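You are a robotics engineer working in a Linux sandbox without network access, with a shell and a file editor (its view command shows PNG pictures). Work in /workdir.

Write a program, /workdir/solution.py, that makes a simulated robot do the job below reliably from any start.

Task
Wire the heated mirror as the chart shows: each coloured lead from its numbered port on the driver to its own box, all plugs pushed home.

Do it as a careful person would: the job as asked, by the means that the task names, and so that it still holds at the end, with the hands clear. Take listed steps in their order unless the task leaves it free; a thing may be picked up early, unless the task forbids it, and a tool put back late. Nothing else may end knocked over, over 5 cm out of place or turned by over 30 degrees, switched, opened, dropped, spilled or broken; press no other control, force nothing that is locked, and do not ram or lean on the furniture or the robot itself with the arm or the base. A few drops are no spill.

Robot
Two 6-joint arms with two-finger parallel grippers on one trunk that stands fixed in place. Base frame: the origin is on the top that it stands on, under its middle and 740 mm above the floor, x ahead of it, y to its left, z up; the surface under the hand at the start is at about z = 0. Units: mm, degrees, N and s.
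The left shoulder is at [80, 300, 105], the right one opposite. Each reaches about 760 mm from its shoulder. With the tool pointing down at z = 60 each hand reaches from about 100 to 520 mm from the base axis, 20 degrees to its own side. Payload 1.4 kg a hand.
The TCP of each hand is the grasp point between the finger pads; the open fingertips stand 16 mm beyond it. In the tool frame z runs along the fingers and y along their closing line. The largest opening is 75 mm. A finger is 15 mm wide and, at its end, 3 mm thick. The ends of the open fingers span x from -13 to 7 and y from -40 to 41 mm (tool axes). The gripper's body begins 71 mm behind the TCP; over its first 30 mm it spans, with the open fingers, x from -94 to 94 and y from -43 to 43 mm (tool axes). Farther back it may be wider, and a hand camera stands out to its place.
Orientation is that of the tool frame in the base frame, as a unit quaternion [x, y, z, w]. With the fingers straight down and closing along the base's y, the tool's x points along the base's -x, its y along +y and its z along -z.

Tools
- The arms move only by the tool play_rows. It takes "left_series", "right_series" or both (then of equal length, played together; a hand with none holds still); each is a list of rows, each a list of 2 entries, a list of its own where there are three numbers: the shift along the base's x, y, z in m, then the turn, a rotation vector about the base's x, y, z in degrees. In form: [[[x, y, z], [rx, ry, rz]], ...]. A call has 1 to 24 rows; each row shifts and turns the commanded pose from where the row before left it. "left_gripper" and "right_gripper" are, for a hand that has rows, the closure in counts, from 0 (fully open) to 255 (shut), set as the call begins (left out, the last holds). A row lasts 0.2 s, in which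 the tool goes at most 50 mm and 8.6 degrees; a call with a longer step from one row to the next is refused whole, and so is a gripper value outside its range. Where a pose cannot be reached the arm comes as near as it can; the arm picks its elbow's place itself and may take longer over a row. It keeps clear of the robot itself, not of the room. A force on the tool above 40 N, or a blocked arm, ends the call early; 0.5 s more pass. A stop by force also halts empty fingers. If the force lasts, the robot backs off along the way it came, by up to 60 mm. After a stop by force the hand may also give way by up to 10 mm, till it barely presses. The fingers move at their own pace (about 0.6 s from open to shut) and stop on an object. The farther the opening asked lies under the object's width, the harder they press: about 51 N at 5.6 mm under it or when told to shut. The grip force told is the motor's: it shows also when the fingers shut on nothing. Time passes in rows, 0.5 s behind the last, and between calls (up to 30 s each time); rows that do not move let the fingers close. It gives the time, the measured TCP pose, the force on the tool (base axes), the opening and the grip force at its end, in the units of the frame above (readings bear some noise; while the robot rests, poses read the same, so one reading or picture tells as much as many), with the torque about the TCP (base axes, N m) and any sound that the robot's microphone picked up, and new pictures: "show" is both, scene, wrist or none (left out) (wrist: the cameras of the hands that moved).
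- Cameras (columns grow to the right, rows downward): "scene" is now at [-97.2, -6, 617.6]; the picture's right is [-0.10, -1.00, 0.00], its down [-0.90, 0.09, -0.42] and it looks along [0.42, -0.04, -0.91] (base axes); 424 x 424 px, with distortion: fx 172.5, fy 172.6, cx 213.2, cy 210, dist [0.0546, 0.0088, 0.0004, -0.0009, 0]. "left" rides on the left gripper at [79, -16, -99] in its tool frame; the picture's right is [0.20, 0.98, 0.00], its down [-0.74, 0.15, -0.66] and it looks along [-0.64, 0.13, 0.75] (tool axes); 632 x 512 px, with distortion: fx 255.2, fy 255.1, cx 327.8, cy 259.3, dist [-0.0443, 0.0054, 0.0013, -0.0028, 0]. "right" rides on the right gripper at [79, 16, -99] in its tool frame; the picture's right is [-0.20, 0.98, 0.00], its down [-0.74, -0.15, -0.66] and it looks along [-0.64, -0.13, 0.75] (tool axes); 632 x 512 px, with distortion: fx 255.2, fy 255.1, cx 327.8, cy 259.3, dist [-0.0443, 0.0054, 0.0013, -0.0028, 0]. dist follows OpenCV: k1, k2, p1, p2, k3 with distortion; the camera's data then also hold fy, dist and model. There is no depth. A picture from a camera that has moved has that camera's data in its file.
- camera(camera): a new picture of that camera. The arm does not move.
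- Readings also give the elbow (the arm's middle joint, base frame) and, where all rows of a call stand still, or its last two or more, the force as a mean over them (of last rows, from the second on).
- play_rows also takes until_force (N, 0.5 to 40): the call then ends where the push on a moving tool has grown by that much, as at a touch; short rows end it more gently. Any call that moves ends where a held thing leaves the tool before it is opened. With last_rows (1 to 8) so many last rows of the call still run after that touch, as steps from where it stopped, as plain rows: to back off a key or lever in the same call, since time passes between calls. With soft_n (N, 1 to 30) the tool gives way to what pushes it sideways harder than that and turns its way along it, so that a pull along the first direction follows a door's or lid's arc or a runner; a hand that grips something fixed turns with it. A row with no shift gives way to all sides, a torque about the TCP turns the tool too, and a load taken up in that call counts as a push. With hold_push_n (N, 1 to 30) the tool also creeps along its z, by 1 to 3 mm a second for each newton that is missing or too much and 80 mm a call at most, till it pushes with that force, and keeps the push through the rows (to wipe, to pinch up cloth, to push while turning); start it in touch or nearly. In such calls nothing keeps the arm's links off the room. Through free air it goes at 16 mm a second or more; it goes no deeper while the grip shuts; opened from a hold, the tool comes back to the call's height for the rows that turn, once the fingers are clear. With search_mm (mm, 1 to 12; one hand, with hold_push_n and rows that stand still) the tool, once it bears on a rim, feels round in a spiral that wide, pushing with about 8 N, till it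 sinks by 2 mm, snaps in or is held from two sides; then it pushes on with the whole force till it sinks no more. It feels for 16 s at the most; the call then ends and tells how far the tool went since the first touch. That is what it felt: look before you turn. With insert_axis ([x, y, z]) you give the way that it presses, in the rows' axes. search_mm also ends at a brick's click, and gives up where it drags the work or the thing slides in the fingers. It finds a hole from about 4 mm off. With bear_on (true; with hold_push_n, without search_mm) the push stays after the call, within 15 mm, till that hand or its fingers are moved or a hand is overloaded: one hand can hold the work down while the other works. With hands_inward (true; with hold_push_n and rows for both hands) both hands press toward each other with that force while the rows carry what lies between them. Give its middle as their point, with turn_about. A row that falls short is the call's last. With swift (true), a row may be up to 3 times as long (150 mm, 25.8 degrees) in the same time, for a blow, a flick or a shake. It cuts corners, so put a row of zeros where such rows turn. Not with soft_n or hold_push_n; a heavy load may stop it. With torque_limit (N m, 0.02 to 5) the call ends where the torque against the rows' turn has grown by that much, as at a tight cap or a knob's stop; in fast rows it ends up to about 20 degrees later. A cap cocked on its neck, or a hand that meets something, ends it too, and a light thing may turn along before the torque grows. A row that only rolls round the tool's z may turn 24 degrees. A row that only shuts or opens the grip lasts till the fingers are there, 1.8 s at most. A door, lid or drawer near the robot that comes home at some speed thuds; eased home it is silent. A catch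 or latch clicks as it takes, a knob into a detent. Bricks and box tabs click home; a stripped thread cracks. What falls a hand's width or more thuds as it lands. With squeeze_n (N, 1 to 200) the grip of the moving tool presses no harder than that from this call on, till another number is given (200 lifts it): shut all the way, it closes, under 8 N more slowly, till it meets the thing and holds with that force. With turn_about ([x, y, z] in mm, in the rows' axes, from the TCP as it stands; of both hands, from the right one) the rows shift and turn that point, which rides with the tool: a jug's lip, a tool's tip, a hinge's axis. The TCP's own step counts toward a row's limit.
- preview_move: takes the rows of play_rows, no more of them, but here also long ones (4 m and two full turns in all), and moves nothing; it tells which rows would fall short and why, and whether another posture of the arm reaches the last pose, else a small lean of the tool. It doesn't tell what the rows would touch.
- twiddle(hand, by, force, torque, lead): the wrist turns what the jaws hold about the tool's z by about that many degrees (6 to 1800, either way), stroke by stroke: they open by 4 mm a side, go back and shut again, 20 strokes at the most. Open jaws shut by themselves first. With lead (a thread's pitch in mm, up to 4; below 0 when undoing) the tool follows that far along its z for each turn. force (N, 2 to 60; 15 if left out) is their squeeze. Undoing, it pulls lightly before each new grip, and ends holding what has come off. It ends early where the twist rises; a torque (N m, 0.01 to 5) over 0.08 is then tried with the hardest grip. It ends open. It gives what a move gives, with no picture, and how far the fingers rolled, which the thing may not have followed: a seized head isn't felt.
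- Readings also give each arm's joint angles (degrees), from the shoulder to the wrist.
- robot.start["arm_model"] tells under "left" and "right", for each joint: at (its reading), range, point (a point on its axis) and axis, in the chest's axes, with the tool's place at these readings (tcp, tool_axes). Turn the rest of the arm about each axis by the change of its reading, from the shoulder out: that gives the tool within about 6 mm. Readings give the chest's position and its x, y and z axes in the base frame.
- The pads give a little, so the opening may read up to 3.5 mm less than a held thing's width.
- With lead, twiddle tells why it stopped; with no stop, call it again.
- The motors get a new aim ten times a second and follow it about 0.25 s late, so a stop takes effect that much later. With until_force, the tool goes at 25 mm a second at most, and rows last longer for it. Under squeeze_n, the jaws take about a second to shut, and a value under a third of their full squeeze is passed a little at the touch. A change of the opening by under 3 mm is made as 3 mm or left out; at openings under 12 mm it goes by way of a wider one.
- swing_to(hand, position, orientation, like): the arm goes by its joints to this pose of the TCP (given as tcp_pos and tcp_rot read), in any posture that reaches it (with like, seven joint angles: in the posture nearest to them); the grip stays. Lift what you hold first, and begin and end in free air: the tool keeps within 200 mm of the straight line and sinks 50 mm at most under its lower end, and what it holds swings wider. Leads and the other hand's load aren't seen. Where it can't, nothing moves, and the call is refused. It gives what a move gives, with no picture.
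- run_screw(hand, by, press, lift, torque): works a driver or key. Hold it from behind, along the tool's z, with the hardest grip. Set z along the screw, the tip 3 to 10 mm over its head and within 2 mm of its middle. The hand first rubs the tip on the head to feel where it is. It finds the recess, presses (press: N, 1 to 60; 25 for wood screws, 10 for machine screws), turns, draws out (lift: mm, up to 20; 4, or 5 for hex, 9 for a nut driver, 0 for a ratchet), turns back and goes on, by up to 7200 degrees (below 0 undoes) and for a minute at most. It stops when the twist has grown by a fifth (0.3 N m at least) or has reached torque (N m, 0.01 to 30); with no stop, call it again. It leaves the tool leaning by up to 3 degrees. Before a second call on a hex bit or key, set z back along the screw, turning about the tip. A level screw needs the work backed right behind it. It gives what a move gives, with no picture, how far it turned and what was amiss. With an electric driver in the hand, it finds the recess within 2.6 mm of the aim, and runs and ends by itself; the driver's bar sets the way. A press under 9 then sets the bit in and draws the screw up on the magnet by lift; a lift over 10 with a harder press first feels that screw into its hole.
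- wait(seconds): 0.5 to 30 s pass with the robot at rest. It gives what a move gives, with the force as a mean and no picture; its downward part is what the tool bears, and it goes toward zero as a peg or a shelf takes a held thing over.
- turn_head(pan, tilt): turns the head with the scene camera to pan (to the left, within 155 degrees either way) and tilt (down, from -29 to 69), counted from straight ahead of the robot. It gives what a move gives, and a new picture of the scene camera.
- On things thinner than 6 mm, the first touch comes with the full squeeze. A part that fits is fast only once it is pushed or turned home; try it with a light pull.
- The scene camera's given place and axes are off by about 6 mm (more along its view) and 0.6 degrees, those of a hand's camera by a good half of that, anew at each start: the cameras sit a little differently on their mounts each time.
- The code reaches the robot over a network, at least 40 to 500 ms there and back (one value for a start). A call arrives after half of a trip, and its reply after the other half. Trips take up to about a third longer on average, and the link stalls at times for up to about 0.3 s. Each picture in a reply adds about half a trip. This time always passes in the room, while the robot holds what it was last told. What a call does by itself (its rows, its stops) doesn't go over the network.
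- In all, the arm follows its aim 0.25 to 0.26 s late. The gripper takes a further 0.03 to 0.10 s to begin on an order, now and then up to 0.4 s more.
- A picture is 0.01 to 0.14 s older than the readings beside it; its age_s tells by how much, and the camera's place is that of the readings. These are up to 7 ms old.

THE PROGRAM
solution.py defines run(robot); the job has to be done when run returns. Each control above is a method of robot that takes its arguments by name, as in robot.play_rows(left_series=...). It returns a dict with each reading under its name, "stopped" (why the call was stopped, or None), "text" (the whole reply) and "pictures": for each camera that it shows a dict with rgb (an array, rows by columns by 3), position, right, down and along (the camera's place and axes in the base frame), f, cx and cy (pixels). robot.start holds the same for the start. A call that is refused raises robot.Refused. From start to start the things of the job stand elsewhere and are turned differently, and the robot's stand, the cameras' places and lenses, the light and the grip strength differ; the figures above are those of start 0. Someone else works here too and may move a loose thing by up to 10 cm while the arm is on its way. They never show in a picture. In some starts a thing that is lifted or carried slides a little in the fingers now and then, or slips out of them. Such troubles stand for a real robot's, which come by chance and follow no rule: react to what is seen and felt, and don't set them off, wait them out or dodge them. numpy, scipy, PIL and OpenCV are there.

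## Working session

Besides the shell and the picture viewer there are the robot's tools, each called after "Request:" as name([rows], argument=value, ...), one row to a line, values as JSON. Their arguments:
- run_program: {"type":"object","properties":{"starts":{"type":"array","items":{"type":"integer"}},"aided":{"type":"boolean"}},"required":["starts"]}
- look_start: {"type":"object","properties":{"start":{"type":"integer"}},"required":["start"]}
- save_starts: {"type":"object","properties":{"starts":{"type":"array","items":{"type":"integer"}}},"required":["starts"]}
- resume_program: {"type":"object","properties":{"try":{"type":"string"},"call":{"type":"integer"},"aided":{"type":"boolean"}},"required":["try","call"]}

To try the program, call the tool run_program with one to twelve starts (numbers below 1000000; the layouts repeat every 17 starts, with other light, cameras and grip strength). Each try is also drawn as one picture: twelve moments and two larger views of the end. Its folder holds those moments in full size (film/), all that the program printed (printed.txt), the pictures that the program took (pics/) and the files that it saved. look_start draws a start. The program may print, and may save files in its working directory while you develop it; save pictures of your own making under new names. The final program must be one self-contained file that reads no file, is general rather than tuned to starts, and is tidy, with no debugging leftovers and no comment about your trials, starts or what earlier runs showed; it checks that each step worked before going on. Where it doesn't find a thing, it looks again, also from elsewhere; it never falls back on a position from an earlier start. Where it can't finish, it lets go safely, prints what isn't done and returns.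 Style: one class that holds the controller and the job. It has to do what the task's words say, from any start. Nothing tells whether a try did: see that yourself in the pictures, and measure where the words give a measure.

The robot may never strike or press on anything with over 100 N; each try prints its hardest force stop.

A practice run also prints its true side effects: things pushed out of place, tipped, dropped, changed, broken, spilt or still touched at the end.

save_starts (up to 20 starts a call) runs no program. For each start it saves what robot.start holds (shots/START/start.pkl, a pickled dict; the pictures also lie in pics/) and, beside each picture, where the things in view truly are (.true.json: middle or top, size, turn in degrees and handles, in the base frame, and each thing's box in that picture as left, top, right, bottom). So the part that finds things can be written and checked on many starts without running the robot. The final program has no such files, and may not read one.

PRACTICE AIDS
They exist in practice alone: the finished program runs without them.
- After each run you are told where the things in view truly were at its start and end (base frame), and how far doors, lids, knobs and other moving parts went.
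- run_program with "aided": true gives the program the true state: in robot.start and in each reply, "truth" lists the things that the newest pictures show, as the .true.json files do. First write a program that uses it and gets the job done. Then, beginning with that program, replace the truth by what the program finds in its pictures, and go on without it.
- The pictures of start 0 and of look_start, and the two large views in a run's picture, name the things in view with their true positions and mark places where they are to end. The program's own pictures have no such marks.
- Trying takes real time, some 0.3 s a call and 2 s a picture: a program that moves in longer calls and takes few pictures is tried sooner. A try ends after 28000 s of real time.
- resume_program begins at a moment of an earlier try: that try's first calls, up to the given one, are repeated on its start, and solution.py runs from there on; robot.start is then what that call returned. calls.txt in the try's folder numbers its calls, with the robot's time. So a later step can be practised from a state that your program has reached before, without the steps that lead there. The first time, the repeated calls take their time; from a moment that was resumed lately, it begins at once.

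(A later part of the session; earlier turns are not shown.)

View /workdir/v/a.png

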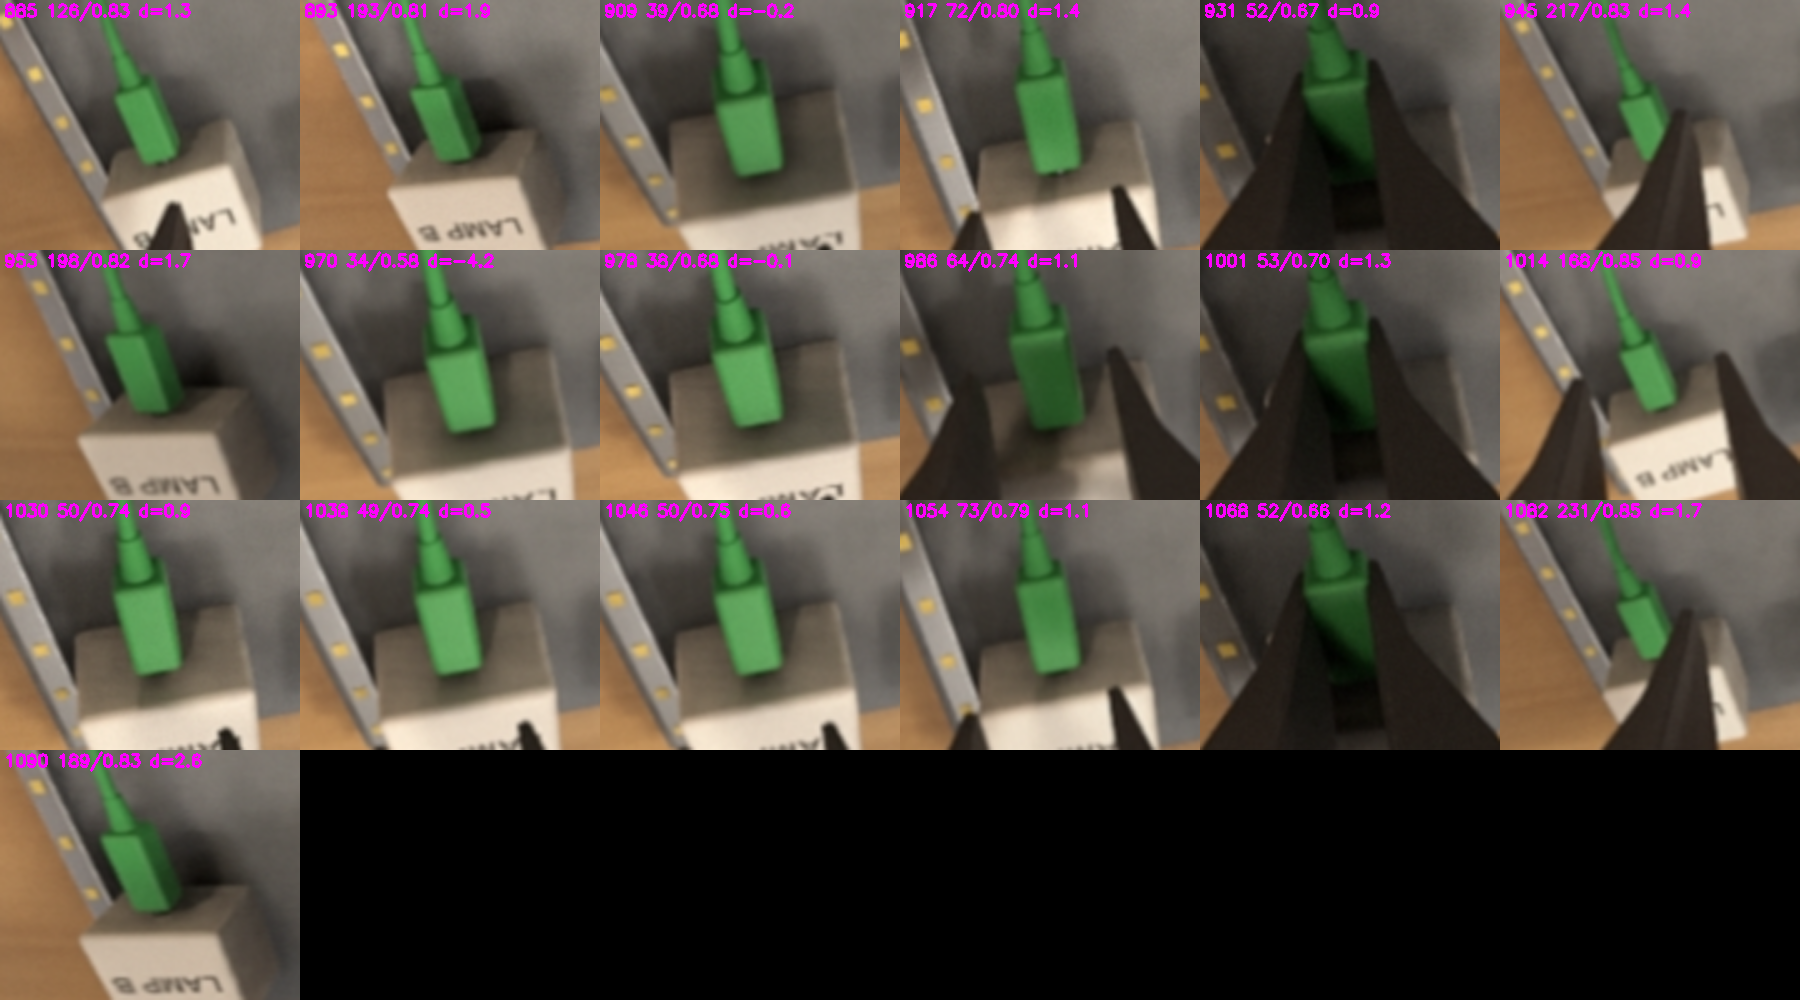

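```bash
cd /workdir && wc -l part_a.py part_b.py solution.py && cat part_a.py
```

```text
   719 part_a.py
  1170 part_b.py
  1893 solution.py
  3782 total
"""Wires the heated mirror as its chart shows.

Each plug is carried onto the mirror, and if need be laid down and taken again, until a hand holds it the right
way round for its socket. That hand's camera measures the mirror and the held plug and steers the pin into the
hole, while the other hand holds the mirror down. At the end each plug is looked at to see that it is home.
Units: mm, degrees, N. Poses are 4 x 4 matrices.
"""
import re
from collections import Counter
from itertools import islice, product
from types import SimpleNamespace

import cv2
import numpy as np
from numpy.linalg import inv, norm
from scipy.sparse.csgraph import connected_components, dijkstra
from scipy.spatial import ConvexHull, cKDTree
from scipy.spatial.transform import Rotation

# The mirror in its own frame: origin on the table under its middle, x toward the driver, z up.
GLASS_Z, BOX_TOP, BOARD_Z = 12.0, 53.0, 8.0
GLASS_HALF = (139.0, 199.0)
PAD = (-110.0, 20.0, 100.0)
TRACE_FIRST, TRACE_PITCH, TRACE_WIDTH, TRACE_TURN = 6.7, 12.97, 3.75, 87.85
BOXES = np.array([[[77.8, -90, GLASS_Z], [123.5, 90, 53]],
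                  [[80, 132, GLASS_Z], [116, 178, 53]], [[80, -178, GLASS_Z], [116, -132, 53]],
                  [[-107, 129.5, GLASS_Z], [-63, 179, 53]], [[-107, -179, GLASS_Z], [-63, -129.5, 53]]])
SOCKET_Z = 33.0
# Mouth (x, y), heading of a pin going in, radius of the hole.
SOCKETS = {'1': (77.8, 63, 0, 2.9), '2': (77.8, 21, 0, 2.0), '3': (77.8, -21, 0, 2.9), '4': (77.8, -63, 0, 2.9),
           'LAMP A': (80, 155, 0, 2.9), 'LAMP B': (80, -155, 0, 2.9),
           'HEATER': (-85, 129.5, 90, 2.9), 'SENSOR': (-85, -129.5, -90, 2.0)}

# A plug in its own frame: origin in the middle of its body, x along the pin.
BODY = np.array([14.0, 6.5, 6.5])
PIN_LENGTH = {'yellow': 9.5, 'red': 9.5, 'green': 9.5, 'blue': 13.5}
COLOURS = tuple(PIN_LENGTH)
# How far from the mirror's middle leads are sought.
LEADS_WITHIN = 720.0


def frame(rotation=None, place=(0, 0, 0)):
    pose = np.eye(4)
    if rotation is not None:
        pose[:3, :3] = rotation
    pose[:3, 3] = place
    return pose


def shifted(x=0.0, y=0.0, z=0.0):
    return frame(None, (x, y, z))


def turned(x=0.0, y=0.0, z=0.0):
    """The turn with this rotation vector."""
    return frame(cv2.Rodrigues(np.radians([x, y, z]).astype(float))[0])


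def spun(axis, angles):
    """Turns about the x (0), y (1) or z (2) axis, for one angle or a stack of them."""
    first, second = (axis + 1) % 3, (axis + 2) % 3
    poses = np.tile(np.eye(4), (*np.shape(angles), 1, 1))
    poses[..., first, first] = poses[..., second, second] = np.cos(np.radians(angles))
    poses[..., second, first] = np.sin(np.radians(angles))
    poses[..., first, second] = -poses[..., second, first]
    return poses


def flat_pose(x, y, z, heading):
    return shifted(x, y, z) @ turned(z=heading)


def turn_of(pose):
    return Rotation.from_matrix(pose[:3, :3]).as_rotvec(degrees=True)


def heading_of(vector):
    return np.degrees(np.arctan2(vector[1], vector[0]))


def wrapped(angle):
    return (angle + 180) % 360 - 180


def moved(pose, points):
    return np.asarray(points, float) @ pose[:3, :3].T + pose[:3, 3]


def points_of(poses, points):
    """Points given in each of a stack of poses."""
    return np.einsum('...ij,kj->...ki', poses[..., :3, :3], np.array(points, float)) + poses[..., None, :3, 3]


def pitch_of(pose):
    return -np.degrees(np.arcsin(pose[2, 0]))


def unrolled(pose):
    """The pose turned about its x axis till its y axis lies level."""
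    return flat_pose(*pose[:3, 3], heading_of(pose[:, 0])) @ turned(y=pitch_of(pose))


def socket_pose(name):
    x, y, heading, _ = SOCKETS[name]
    return flat_pose(x, y, SOCKET_Z, heading)


def box_corners(low, high):
    return np.array(list(product(*zip(low, high))), float)


def hidden(solids, points, eye):
    """Which points the convex solids, each given by its faces' equations, hide from eye."""
    covered = np.zeros(len(points), bool)
    for faces in solids:
        outside, rate = points @ faces[:, :3].T + faces[:, 3], (eye - points) @ faces[:, :3].T
        crossing = -outside / np.where(np.abs(rate) < 1e-9, 1e-9, rate)
        enter, leave = np.where(rate < 0, crossing, 0).max(1), np.where(rate < 0, 1, crossing).min(1)
        covered |= leave > np.maximum(enter, 0)
    return covered


# ---------------------------------------------------------------- arms

SIDES = {'left': 1, 'right': -1}
OTHER = {'left': 'right', 'right': 'left'}
UPPER_ARM, FOREARM, FOREARM_BEND, WRIST_LINK = 264.0, 252.2, 13.76, 74.0
WRIST_TO_TCP = np.array([44.0, 0.0, 166.2])
JOINT_STIFFNESS = np.array([70.0, 70, 70, 11.5, 11.5, 11.5])  # N m per radian
JOINT_LIMITS = np.array([[-130, -80, 35, -88, -80, -118], [130, 110, 170, 88, 80, 118]])
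# The room that the robot keeps round its right arm, as balls on the links: link, x, y, z, radius.
ARM_BALLS = np.array([(0, -21, 0, -21, 67), (0, -6, 0, -126, 44), (0, -6, 0, -230, 51), (0, -10, 0, -277, 55),
                      (1, -43, 0, 168, 52), (1, -31, 0, 125, 37), (1, -80, 0, 52, 88), (2, 40, 0, 63, 33),
                      (2, 6, 0, -4, 50), (3, 2, 0, 64, 36), (3, 4, 0, 5, 38), (4, -16, 0, -119, 20),
                      (4, -40, 0, -70, 20), (4, -8, 0, -10, 15), (4, 95, 28, -115, 8)]
                     + [(4, x, side * y, z, radius) for side in (1, -1) for x, y, z, radius in (
                         (2, 43, 9, 4), (-25, 48, -2, 1), (6, 67, -62, 2), (-33, 72, -59, 0), (-77, 69, -53, 1),
                         (-99, 54, -61, 2), (64, 24, -108, 4))])
HAND_BALLS = ARM_BALLS[ARM_BALLS[:, 0] == 4, 1:]
# What the right hand truly fills, with its shut fingers, its body and its camera: x, y, z, radius.
SOLID_BALLS = np.array([(0, 0, 6, 12), (-10, 0, -13, 20), (-17, 0, -42, 28), (-12, 22, -78, 26), (-12, -22, -78, 26),
                        (-68, 22, -78, 26), (-68, -22, -78, 26), (-44, 0, -125, 36), (30, 10, -120, 15),
                        (80, 16, -108, 26)])
# The arms' bases and their plates, the head's mast and its foot, as upright slabs at both sides:
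# x, y, half width along y, top, rounding.
ROBOT_PARTS = np.array([(60, 300, 0, 128, 60), (60, 300, 75, 42, 40), (5, 0, 0, 700, 15), (5, 0, 13, 38, 45)])


def arm_base(hand):
    return np.array([60.0, 300.0 * SIDES[hand], 105.0])


def links_of(hand, joints):
    """The poses of the arm's links from the elbow to the tool, for one set of joint angles or a stack of them."""
    heading, shoulder, bend, pitch, swing, roll = np.moveaxis(joints, -1, 0)
    elbow = shifted(*arm_base(hand)) @ spun(2, heading) @ shifted(20) @ spun(1, shoulder) @ shifted(z=UPPER_ARM)
    forearm = elbow @ spun(1, bend - FOREARM_BEND)
    wrist = forearm @ shifted(z=FOREARM) @ spun(1, pitch + FOREARM_BEND - 90)
    hub = wrist @ shifted(WRIST_LINK) @ spun(2, swing)
    return elbow, forearm, wrist, hub, hub @ spun(0, -roll) @ spun(1, 90) @ shifted(*WRIST_TO_TCP)


def tool_pose(hand, joints):
    return links_of(hand, joints)[-1]


def joints_for(hand, poses):
    """The inverse of tool_pose, for one pose or a stack of them."""
    axes = np.moveaxis(poses[..., :3, :3], (-2, -1), (0, 1))
    x, y, z = np.moveaxis(poses[..., :3, 3] - poses[..., :3, :3] @ WRIST_TO_TCP - arm_base(hand), -1, 0)
    heading = np.arctan2(y, x)
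    out = np.cos(heading) * axes[0] + np.sin(heading) * axes[1]
    across = np.cos(heading) * axes[1] - np.sin(heading) * axes[0]
    swing, dip = np.arcsin(np.clip(across[2], -1, 1)), np.arctan2(-axes[2, 2], out[2])
    along = np.cos(dip) * out[1] - np.sin(dip) * axes[2, 1]
    roll = np.arctan2(-np.sin(dip) * out[1] - np.cos(dip) * axes[2, 1],
                      np.cos(swing) * across[1] - np.sin(swing) * along)
    reach, rise = np.hypot(x, y) - 20 - WRIST_LINK * np.cos(dip), z + WRIST_LINK * np.sin(dip)
    span = np.hypot(reach, rise)
    lift = np.arccos(np.clip((UPPER_ARM ** 2 + span ** 2 - FOREARM ** 2) / (2 * UPPER_ARM * span), -1, 1))
    bend = np.arccos(np.clip((span ** 2 - UPPER_ARM ** 2 - FOREARM ** 2) / (2 * UPPER_ARM * FOREARM), -1, 1))
    shoulder, elbow = np.arctan2(reach, rise) - lift, bend + np.radians(FOREARM_BEND)
    return np.degrees(np.stack([heading, shoulder, elbow, dip - shoulder - elbow + np.pi / 2, swing, roll], -1))


def loaded(hand, joints, point, force):
    """The joints' aims at which the soft arm stays as it is and puts a pure force on a point of the tool."""
    nudged = joints[..., None, :] + np.r_[np.zeros((1, 6)), np.eye(6) / 10]
    places = points_of(tool_pose(hand, nudged), [point])[..., 0, :]
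    levers = (places[..., 1:, :] - places[..., :1, :]) / np.radians(0.1) / 1000
    return joints + np.degrees((levers * force[..., None, :]).sum(-1) / JOINT_STIFFNESS)


def room_in(joints):
    """How many degrees each joint keeps from its limits."""
    return np.minimum(joints - JOINT_LIMITS[0], JOINT_LIMITS[1] - joints)


def arm_balls(hand, joints):
    """The centres of the balls round the arm."""
    return np.concatenate([points_of(link, ARM_BALLS[ARM_BALLS[:, 0] == index, 1:4] * (1, -SIDES[hand], 1))
                           for index, link in enumerate(links_of(hand, joints))], -2)


def ball_clearance(balls, other, radii):
    """How far two sets of balls keep from each other, given their centres."""
    apart = norm(balls[..., :, None, :] - other[..., None, :, :], axis=-1)
    return (apart - radii[:, None] - radii).min((-2, -1))


def body_clearance(hand, tools):
    """How far the hand keeps from the robot's fixed parts at these poses."""
    x, y, z = np.moveaxis(points_of(tools, HAND_BALLS[:, :3] * (1, -SIDES[hand], 1)), -1, 0)[..., None]
    middle_x, middle_y, half, top, rounding = ROBOT_PARTS.T
    outside = np.maximum([np.abs(x - middle_x), np.abs(np.abs(y) - middle_y) - half, z - top], 0)
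    return (norm(outside, axis=0) - rounding - HAND_BALLS[:, 3:]).min((-2, -1))


# ---------------------------------------------------------------- pictures

def make_view(picture):
    """A picture with its lens and its read pose, white-balanced."""
    rgb = cv2.GaussianBlur(picture['rgb'].astype(np.float32), (0, 0), 0.6) + 4
    some = rgb[::4, ::4].reshape(-1, 3)
    some = some[(some[:, 1] > 70) & (some.max(1) < 245)]
    chroma = np.log(some / some[:, 1:2])
    grey = np.array([0.08, 0, -0.12])
    for width in (0.16, 0.1):
        near = norm(chroma - grey, axis=1) < width
        if near.sum() > 200:
            grey = np.median(chroma[near], axis=0)
    axes = Rotation.from_matrix(np.array([picture['right'], picture['down'], picture['along']]).T).as_matrix()
    return SimpleNamespace(rgb=rgb / np.exp(grey).astype(np.float32), pose=frame(axes, picture['position']),
                           f=np.array([picture['f'], picture.get('fy', picture['f'])]),
                           c=np.array([picture['cx'], picture['cy']]),
                           dist=np.array(picture.get('dist', np.zeros(5)), float), masks={}, blinds=[])


def project(view, points):
    """Pixels of points given in the camera's frame."""
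    depth = np.maximum(points[..., 2], 1e-3)
    x, y = points[..., 0] / depth, points[..., 1] / depth
    r = np.minimum(x * x + y * y, 5)
    k1, k2, p1, p2, k3 = view.dist
    gain = 1 + r * (k1 + r * (k2 + r * k3))
    bent = [x * gain + 2 * p1 * x * y + p2 * (r + 2 * x * x), y * gain + p1 * (r + 2 * y * y) + 2 * p2 * x * y]
    return np.clip(np.stack(bent, -1) * view.f + view.c, -3000, 3000)


def rays_of(view, camera, pixels):
    matrix = np.array([[view.f[0], 0, view.c[0]], [0, view.f[1], view.c[1]], [0, 0, 1]])
    flat = cv2.undistortPoints(np.array(pixels, float).reshape(-1, 1, 2), matrix, view.dist).reshape(-1, 2)
    return np.c_[flat, np.ones(len(flat))] @ camera[:3, :3].T


def on_plane(view, camera, pixels, height):
    """Where the rays of these pixels meet a level plane; nan for rays that do not go down."""
    rays = rays_of(view, camera, pixels)
    drop = np.where(rays[:, 2] < -0.15, rays[:, 2], np.nan)
    return camera[:3, 3] + rays * ((height - camera[2, 3]) / drop)[:, None]


def sample(image, pixels, outside=0.0):
    pixels = np.asarray(pixels, np.float32)
    grid = pixels if pixels.ndim == 3 else pixels[None]
    values = cv2.remap(image, grid[..., 0], grid[..., 1], cv2.INTER_LINEAR, borderValue=(outside,) * 3)
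    return values if pixels.ndim == 3 else values[0]


def colour_mask(view, colour):
    """How much each pixel has a lead's colour, 0 to 1. Grey, wood and copper give 0."""
    if colour not in view.masks:
        a, b = np.log(view.rgb[..., 0] / view.rgb[..., 1]), np.log(view.rgb[..., 2] / view.rgb[..., 1])
        off_wood = 0.8 * a + 0.6 * b
        amount = {'red': np.minimum(off_wood / 0.7, (0.35 - b) / 0.2),
                  'green': np.minimum(-a / 0.55, (0.15 - b) / 0.45),
                  'yellow': np.minimum(-off_wood / 0.38, (a + 0.25) / 0.25),
                  'blue': np.minimum(b / 0.45, (0.1 - a) / 0.35)}[colour]
        lit = np.clip((view.rgb.max(2) - 22) / 20, 0, 1)
        view.masks[colour] = np.clip((amount - 0.15) / 0.7, 0, 1) * lit
    return view.masks[colour]


def colour_strength(view, colour):
    """A lead's colour as a linear mix of the channels, so that its edges lie true whatever is behind them."""
    mix = {'red': (0.46, -1, 0.54), 'blue': (-0.4, -0.6, 1)}.get(colour, (-0.46, 1, -0.54))
    return np.maximum(view.rgb @ np.array(mix, np.float32), 0)


# ---------------------------------------------------------------- fitting outlines to pictures
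# An outline has a row for each edge sample: point, direction of the edge, direction in which the image
# rises across it, and the image's channel.

def edge_samples(start, end, rising, channel, count):
    start, end = np.array(start, float), np.array(end, float)
    along = (end - start) / norm(end - start)
    return [[*(start + part * (end - start)), *along, *rising, channel] for part in (np.arange(count) + 0.5) / count]


def rounded_box_outline(low, high, fillet, eye, spacing):
    """The silhouette of a box with rounded edges as seen from eye."""
    low, high = np.array(low) + fillet, np.array(high) - fillet
    parts = []
    for axis in range(3):
        first, second = (axis + 1) % 3, (axis + 2) % 3
        count = int(np.ceil((high[axis] - low[axis]) / spacing))
        for a, b in ((-1, -1), (-1, 1), (1, -1), (1, 1)):
            points = np.zeros((count, 3))
            points[:, axis] = low[axis] + (np.arange(count) + 0.5) / count * (high[axis] - low[axis])
            points[:, first], points[:, second] = (high if a > 0 else low)[first], (high if b > 0 else low)[second]
            out = np.zeros(3)
            out[first], out[second] = eye[second] - points[0, second], points[0, first] - eye[first]
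            out *= np.sign(out[first] * a + out[second] * b) / (norm(out) + 1e-9)
            if min(out[first] * a, out[second] * b) > 0:
                parts.append(np.c_[points + fillet * out, np.tile([*np.eye(3)[axis], *-out, 0], (count, 1))])
< truncated lines 321-454 >
...  leads = cv2.dilate(np.max([colour_mask(view, colour) for colour in COLOURS], axis=0), np.ones((5, 5)))
    return outline[~hidden(BOX_SOLIDS, outline[:, :3], eye) & ~hidden(view.blinds, points, np.zeros(3))
                   & (sample(leads, project(view, points)) < 0.5)]


def mirror_image(view):
    red, blue = view.rgb[..., 0], view.rgb[..., 2]
    return np.dstack([np.log(view.rgb.mean(2) + 4), 2.5 * (red - blue) / (red + blue + 8)])


def fit_mirror(view, guess, spread):
    """Fits the mirror's pose in the camera's frame, sought up to spread mm round the guess; if far, also askew."""
    image, outline, doubt = mirror_image(view), mirror_outline(view, guess), np.array([25, 25, 15, 5, 5, 5])
    offsets = np.arange(-spread, spread + 0.1, 6.5)
    starts = [guess @ shifted(x, y) for x in offsets for y in offsets if x or y]
    if spread > 20:
        trials = np.random.default_rng(0).normal(0, (3, 3, 3, 12, 12, 12), (450, 6))
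        starts += [turned(*trial[:3]) @ shifted(*trial[3:]) @ guess for trial in trials]
    rough = [fit_outline(view, image, outline[::2], start, (8, 5, 3), doubt) for start in starts]
    starts = [guess] + [fit.pose for fit in sorted(rough, key=lambda fit: -fit.good)[:3]]
    fits = [fit_outline(view, image, outline, start, (6, 4, 3, 2), doubt) for start in starts]
    pose = max(fits, key=lambda fit: fit.good).pose
    return fit_outline(view, image, mirror_outline(view, pose), pose, (2, 1.5), doubt)


def spot_mirror(view):
    """The mirror's rough pose in the base frame, from a wide picture, and how well it matches, up to 1."""
    step = 5.0
    x, y = np.meshgrid(np.arange(-150, 760, step), np.arange(-760, 760, step), indexing='ij')
    rgb = sample(view.rgb, project(view, moved(inv(view.pose), np.dstack([x, y, np.full_like(x, GLASS_Z + 5)]))), 90)
    wood = np.clip((rgb[..., 0] - rgb[..., 2]) / (0.25 * (rgb[..., 0] + rgb[..., 2])), 0, 1)
    light = rgb.mean(2) / np.median(rgb.mean(2)[wood > 0.7])
    seen = np.dstack([wood, np.clip(light, 0.6, 1.3) * (1 - wood) + wood]).astype(np.float32)
    offsets = np.arange(-280, 281, step)
    grid = np.dstack([*np.meshgrid(offsets, offsets, indexing='ij'), np.zeros((len(offsets),) * 2)])
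    best = (0.0, None)
    for heading in range(-60, 61, 3):
        u, v, _ = np.moveaxis(moved(turned(z=-heading), grid), -1, 0)
        glass = (np.abs(u) < GLASS_HALF[0]) & (np.abs(v) < GLASS_HALF[1])
        white = (u > PAD[0]) & (u < PAD[1]) & (np.abs(v) < PAD[2])
        for low, high in BOXES:
            white |= (u > low[0]) & (u < high[0] + 20) & (v > low[1]) & (v < high[1])
        near = (np.abs(u) < GLASS_HALF[0] + 30) & (np.abs(v) < GLASS_HALF[1] + 30)
        template = np.dstack([~glass, np.where(white, 1.3, np.where(glass, 0.6, 1.0))]).astype(np.float32)
        template = (template - template[near].mean(0)) * near[..., None]
        match = cv2.matchTemplate(seen, template, cv2.TM_CCORR) / (template ** 2).sum()
        _, score, _, (column, row) = cv2.minMaxLoc(match)
        if score > best[0]:
            best = (score, np.array([x[row, 0] + 280, y[0, column] + 280, heading]))
    return best[1], best[0]


# ---------------------------------------------------------------- plugs

BODY_CORNERS = box_corners(0.4 - BODY, BODY - 0.4)
ROUND = np.array([[0, np.cos(angle), np.sin(angle)] for angle in np.arange(8) * np.pi / 4])


def taper(start, end, start_radius, end_radius):
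    return np.r_[ROUND * start_radius + [start, 0, 0], ROUND * end_radius + [end, 0, 0]]


TAIL = taper(-BODY[0], -BODY[0] - 20, 3.6, 1.9)


def covered(view, pose, solid, pixels, margin):
    """Which pixels lie within margin of a convex solid's picture."""
    hull = cv2.convexHull(project(view, moved(pose, solid)).astype(np.float32))
    return np.array([cv2.pointPolygonTest(hull, (float(u), float(v)), True) > -margin for u, v in pixels], bool)


def plug_outline(view, pose, colour):
    """The silhouette of a plug's body but for what its tail, its pin or the gripper covers."""
    outline = rounded_box_outline(0.45 - BODY, BODY - 0.45, 1.2, inv(pose)[:3, 3], 1.5)
    pixels = project(view, moved(pose, outline[:, :3]))
    unseen = covered(view, pose, TAIL, pixels, 1.0) | hidden(view.blinds, moved(pose, outline[:, :3]), np.zeros(3))
    if inv(pose)[0, 3] > BODY[0]:
        unseen |= covered(view, pose, taper(BODY[0], BODY[0] + PIN_LENGTH[colour], 2.7, 2.7), pixels, 1.0)
    return outline[~unseen]


def fit_plug(view, colour, guess, doubt, reaches=(5, 4, 3, 2, 1.5)):
    """Fits a plug's pose in the camera's frame."""
    strength = colour_strength(view, colour)
    level = np.median(sample(strength, project(view, moved(guess, BODY_CORNERS * 0.4))))
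    image = 0.4 * np.minimum(strength / max(level, 12), 1.5)
    doubt = np.array(doubt, float)
    rough = fit_outline(view, image, plug_outline(view, guess, colour), guess, reaches[:-2], doubt).pose
    return fit_outline(view, image, plug_outline(view, rough, colour), rough, reaches[-2:], doubt, guess)


def plug_likeness(view, colour, pose, slack):
    """How well a plug's shape at this pose matches the colour mask, and the best shift of it in pixels."""
    solids = [project(view, moved(pose, solid)) for solid in (BODY_CORNERS, TAIL)]
    pin = project(view, moved(pose, taper(BODY[0] + 2, BODY[0] + 12, 3, 3)))
    low = np.floor(np.concatenate(solids + [pin]).min(0)) - 4
    size = (np.ceil(np.concatenate(solids + [pin]).max(0)) + 4 - low).astype(int)
    if size.max() > 260:
        return -1.0, np.zeros(2)

    def drawn(points):
        corners = cv2.convexHull(np.round((points - low) * 8).astype(np.int32))
        return cv2.fillConvexPoly(np.zeros(size[::-1], np.uint8), corners, 255, cv2.LINE_8, 3) > 0

    body, tail = drawn(solids[0]), drawn(solids[1])
    shape = body | tail
    rim = (cv2.dilate(body.astype(np.uint8), np.ones((7, 7))) > 0) | drawn(pin)
    template = (shape - 0.6 * (rim & ~shape)).astype(np.float32)
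    patch = cv2.warpAffine(colour_mask(view, colour), np.array([[1, 0, slack - low[0]], [0, 1, slack - low[1]]]),
                           tuple(int(side) + 2 * slack for side in size))
    match = cv2.matchTemplate(patch, template, cv2.TM_CCORR)
    _, best, _, place = cv2.minMaxLoc(match)
    return (2 * best - shape.sum()) / body.sum(), np.array(place) - slack


def height_of(pose):
    """How high the middle of a plug that is turned like this lies above the ground."""
    return 1.3 + (BODY - 1.3) @ np.abs(pose[2, :3])


def resting(view, pose, ground):
    """A plug's pose, moved along the line of sight till the plug rests on the ground."""
    eye, height = view.camera[:3, 3], ground + height_of(pose)
    return frame(pose[:3, :3], eye + (pose[:3, 3] - eye) * (height - eye[2]) / (pose[2, 3] - eye[2]))


def steadied(view, sightings):
    """The last sighting of a lying plug, with the pitch that all of them agree on. Most plugs lie flat."""
    plug, pitch = sightings[-1], np.median([pitch_of(pose) for pose in sightings])
    change = pitch ** 3 / (pitch ** 2 + 20) - pitch_of(plug)
    return resting(view, plug @ turned(y=change), plug[2, 3] - height_of(plug))


def fit_lying(view, colour, guess, ground, doubt):
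    """Fits a plug that rests on the ground, maybe tipped or rolled by its cord. Poses are in the base frame."""
    plugs = []
    for roll in (0, 30, -30):
        pose = unrolled(guess) @ turned(x=roll)
        for _ in range(3):
            pose = resting(view, pose if roll else unrolled(pose), ground)
            fit = fit_plug(view, colour, inv(view.camera) @ pose, (8, 8, doubt, 15 if roll else 2, 6, 15))
            pose = view.camera @ fit.pose
        plugs.append(SimpleNamespace(pose=unrolled(resting(view, pose, ground) if roll else pose),
                                     share=fit.share - (0.05 if roll else 0),
                                     likeness=plug_likeness(view, colour, fit.pose, 1)[0]))
        if plugs[0].share > 0.75 and plugs[0].likeness > 0.5:
            break
    return max(plugs, key=lambda plug: plug.share + plug.likeness)


def find_plugs(view, colour, grounds):
    """The plugs of a colour that lie in view, best first.

    grounds(view, pixel) lists the heights of what may be under a plug there, each with how far it may be off.
    """
    camera, mask = view.camera, colour_mask(view, colour)
    depth = cv2.GaussianBlur(cv2.distanceTransform((mask > 0.5).astype(np.uint8), cv2.DIST_L2, 5), (0, 0), 1.0)
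    rows, columns = np.nonzero((depth >= cv2.dilate(depth, np.ones((5, 5)))) & (depth > 1.8))
    if not len(rows):
        return []
    peaks = np.c_[columns, rows].astype(float)
    places = on_plane(view, camera, peaks, GLASS_Z + 4)
    distances = norm(places - camera[:3, 3], axis=1)
    radii = depth[rows, columns] * moved(inv(camera), places)[:, 2] / view.f[0]
    order = [i for i in np.argsort(distances - 20 * radii) if 3.6 < radii[i] < 16 and distances[i] < 480]
    plugs, tried = [], []
    for index in order:
        if len(tried) >= 10 or any(norm(places[index] - other) < 12 for other in tried):
            continue
        tried.append(places[index])
        for ground, doubt in grounds(view, peaks[index]):
            place = on_plane(view, camera, peaks[index], ground + BODY[2])[0]
            slack = int(2 + 7 * view.f[0] / distances[index])
            tries = [(*plug_likeness(view, colour, inv(camera) @ flat_pose(*place, heading), slack), heading)
                     for heading in range(0, 360, 12)]
            likeness, offset, heading = max(tries, key=lambda item: item[0])
            if likeness > 0.05:
                place = on_plane(view, camera, peaks[index] + offset, ground + BODY[2])[0]
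                plugs.append(fit_lying(view, colour, flat_pose(*place, heading), ground, doubt))
    plugs = sorted((plug for plug in plugs if plug.share > 0.5 and plug.likeness > 0.4),
                   key=lambda plug: -plug.share - plug.likeness)
    return [plug for index, plug in enumerate(plugs)
            if not any(in_line(view, plug.pose, better.pose) for better in plugs[:index])]


def in_line(view, pose, other):
    """Whether two plugs' places are the same as seen from the camera."""
    eye = view.camera[:3, 3]
    return norm(np.cross(other[:3, 3] - eye, pose[:3, 3] - eye)) < 13 * norm(pose[:3, 3] - eye)


def trace_cord(view, colour, plug, lengths):
    """Places on a lying plug's cord at these lengths behind its middle, as far as the picture shows it."""
    pixels = np.argwhere(colour_mask(view, colour) > 0.35)[:, ::-1]
    points = np.nan_to_num(on_plane(view, view.camera, pixels, BOARD_Z), nan=1e4)
    local = moved(inv(plug), points)
    points = points[(norm(local, axis=1) < max(lengths)) & (np.abs(local[:, :2]) > (28, 14)).any(1)]
    points = np.r_[[moved(plug, (-30, 0, 0))[:2]], 2 * np.unique(np.round(points[:, :2] / 2), axis=0)]
    tree = cKDTree(points)
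    for gap in (12.0, 25.0, 45.0):
        along, before = dijkstra(tree.sparse_distance_matrix(tree, gap).tocsr(), indices=0, return_predecessors=True)
        path = [np.where(np.isfinite(along), along, 0).argmax()]
        if along[path[0]] > 90:
            break
    while path[0]:
        path.insert(0, before[path[0]])
    lengths = [length - 30 for length in lengths if length - 30 < along[path[-1]]]
    places = np.array([np.interp(lengths, along[path], points[path, axis]) for axis in (0, 1)]).T
    return points[tree.query(places)[1]]


def spot_plugs(view, colour, mirror):
    """Rough places of small blobs of a colour near the mirror and the arms, from a wide picture, best first."""
    mask = colour_mask(view, colour)
    blobs = cv2.GaussianBlur(mask, (0, 0), 1.3) - 1.5 * cv2.GaussianBlur(mask, (0, 0), 6)
    rows, columns = np.nonzero((blobs >= cv2.dilate(blobs, np.ones((5, 5)))) & (blobs > 0.08))
    order = np.argsort(-blobs[rows, columns])
    places = on_plane(view, view.pose, np.c_[columns, rows][order], 15) if len(order) else []
    return [place[:2] for place in places
            if -50 < place[0] < 470 and abs(place[1]) < 850 and norm(place - mirror[:3, 3]) < LEADS_WITHIN]


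# ---------------------------------------------------------------- the chart
# It is drawn as a map of the mirror. Where the lines meet its labels, in port spacings to the right and down:

CHART_LABELS = {'LAMP A': (-3.8, 0), '1': (-1.5, 0), '2': (-0.5, 0), '3': (0.5, 0), '4': (1.5, 0), 'LAMP B': (3.8, 0),
                'HEATER': (-2.9, 4.3), 'SENSOR': (2.9, 4.3)}
LINE_TINTS = {'yellow': (0.24, -0.97), 'red': (1.0, 0.0), 'green': (-0.77, -0.64), 'blue': (-0.45, 0.89)}


def drawn_lines(view, colour):
    """The two end pixels of each thin line of a colour on a white ground, longest first."""
    ground = cv2.medianBlur(np.clip(view.rgb, 0, 255).astype(np.uint8), 11).astype(np.float32) + 1
    white = (ground.min(2) > 0.8 * ground.max(2)) & (ground.min(2) > 60)
    tint = cv2.GaussianBlur(np.log(view.rgb / ground), (0, 0), 0.7)
    tint, shade = tint[..., ::2] - tint[..., 1:2], -tint.min(2)
    amount = tint @ np.array(LINE_TINTS[colour])
    drawn = (amount > 0.05) & (amount > 0.85 * norm(tint, axis=2)) & (shade > 0.08) & (amount > 0.25 * shade)
    points = np.argwhere(drawn & white)[:, ::-1]
    if len(points) < 12:
        return []
    tree = cKDTree(points)
    graph = tree.sparse_distance_matrix(tree, 9.0).tocsr()
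    _, labels = connected_components(graph)
    lines = []
    for label in np.nonzero(np.bincount(labels) >= 20)[0]:
        ends = [np.argmax(labels == label)]
        for _ in range(2):
            lengths = np.where(labels == label, dijkstra(graph, indices=ends[-1]), 0)
            ends.append(lengths.argmax())
        lines.append((amount[points[labels == label, 1], points[labels == label, 0]].sum(), points[ends[1:]]))
    return [ends for _, ends in sorted(lines, key=lambda line: -line[0])[:5]]


def read_chart(view):
    """Each colour's port and box, or None if no four lines in the picture fit the chart's labels."""
    names = list(CHART_LABELS)
    anchors = np.c_[list(CHART_LABELS.values()), np.ones(8)]
    best, wiring = 0.22, None
    for lines in product(*(drawn_lines(view, colour) for colour in COLOURS)):
        rays = rays_of(view, view.pose, np.concatenate(lines))
        ends = -rays[:, 1:] / (rays @ [0.95, 0, -0.3])[:, None]
        order = np.argsort(ends[:, 1])
        order = np.r_[sorted(order[:6], key=lambda i: ends[i, 0]), sorted(order[6:], key=lambda i: ends[i, 0])]
        mapping = np.linalg.lstsq(np.c_[ends[order], np.ones(8)], anchors, rcond=None)[0]
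        miss = np.sqrt(((np.c_[ends[order], np.ones(8)] @ mapping - anchors) ** 2).sum(1).mean())
        joined = {colour: sorted(names[i] for i in np.nonzero(order // 2 == index)[0])
                  for index, colour in enumerate(COLOURS)}
        if miss < best and all(port.isdigit() and not box.isdigit() for port, box in joined.values()):
            best, wiring = miss, joined
    return wiring
```

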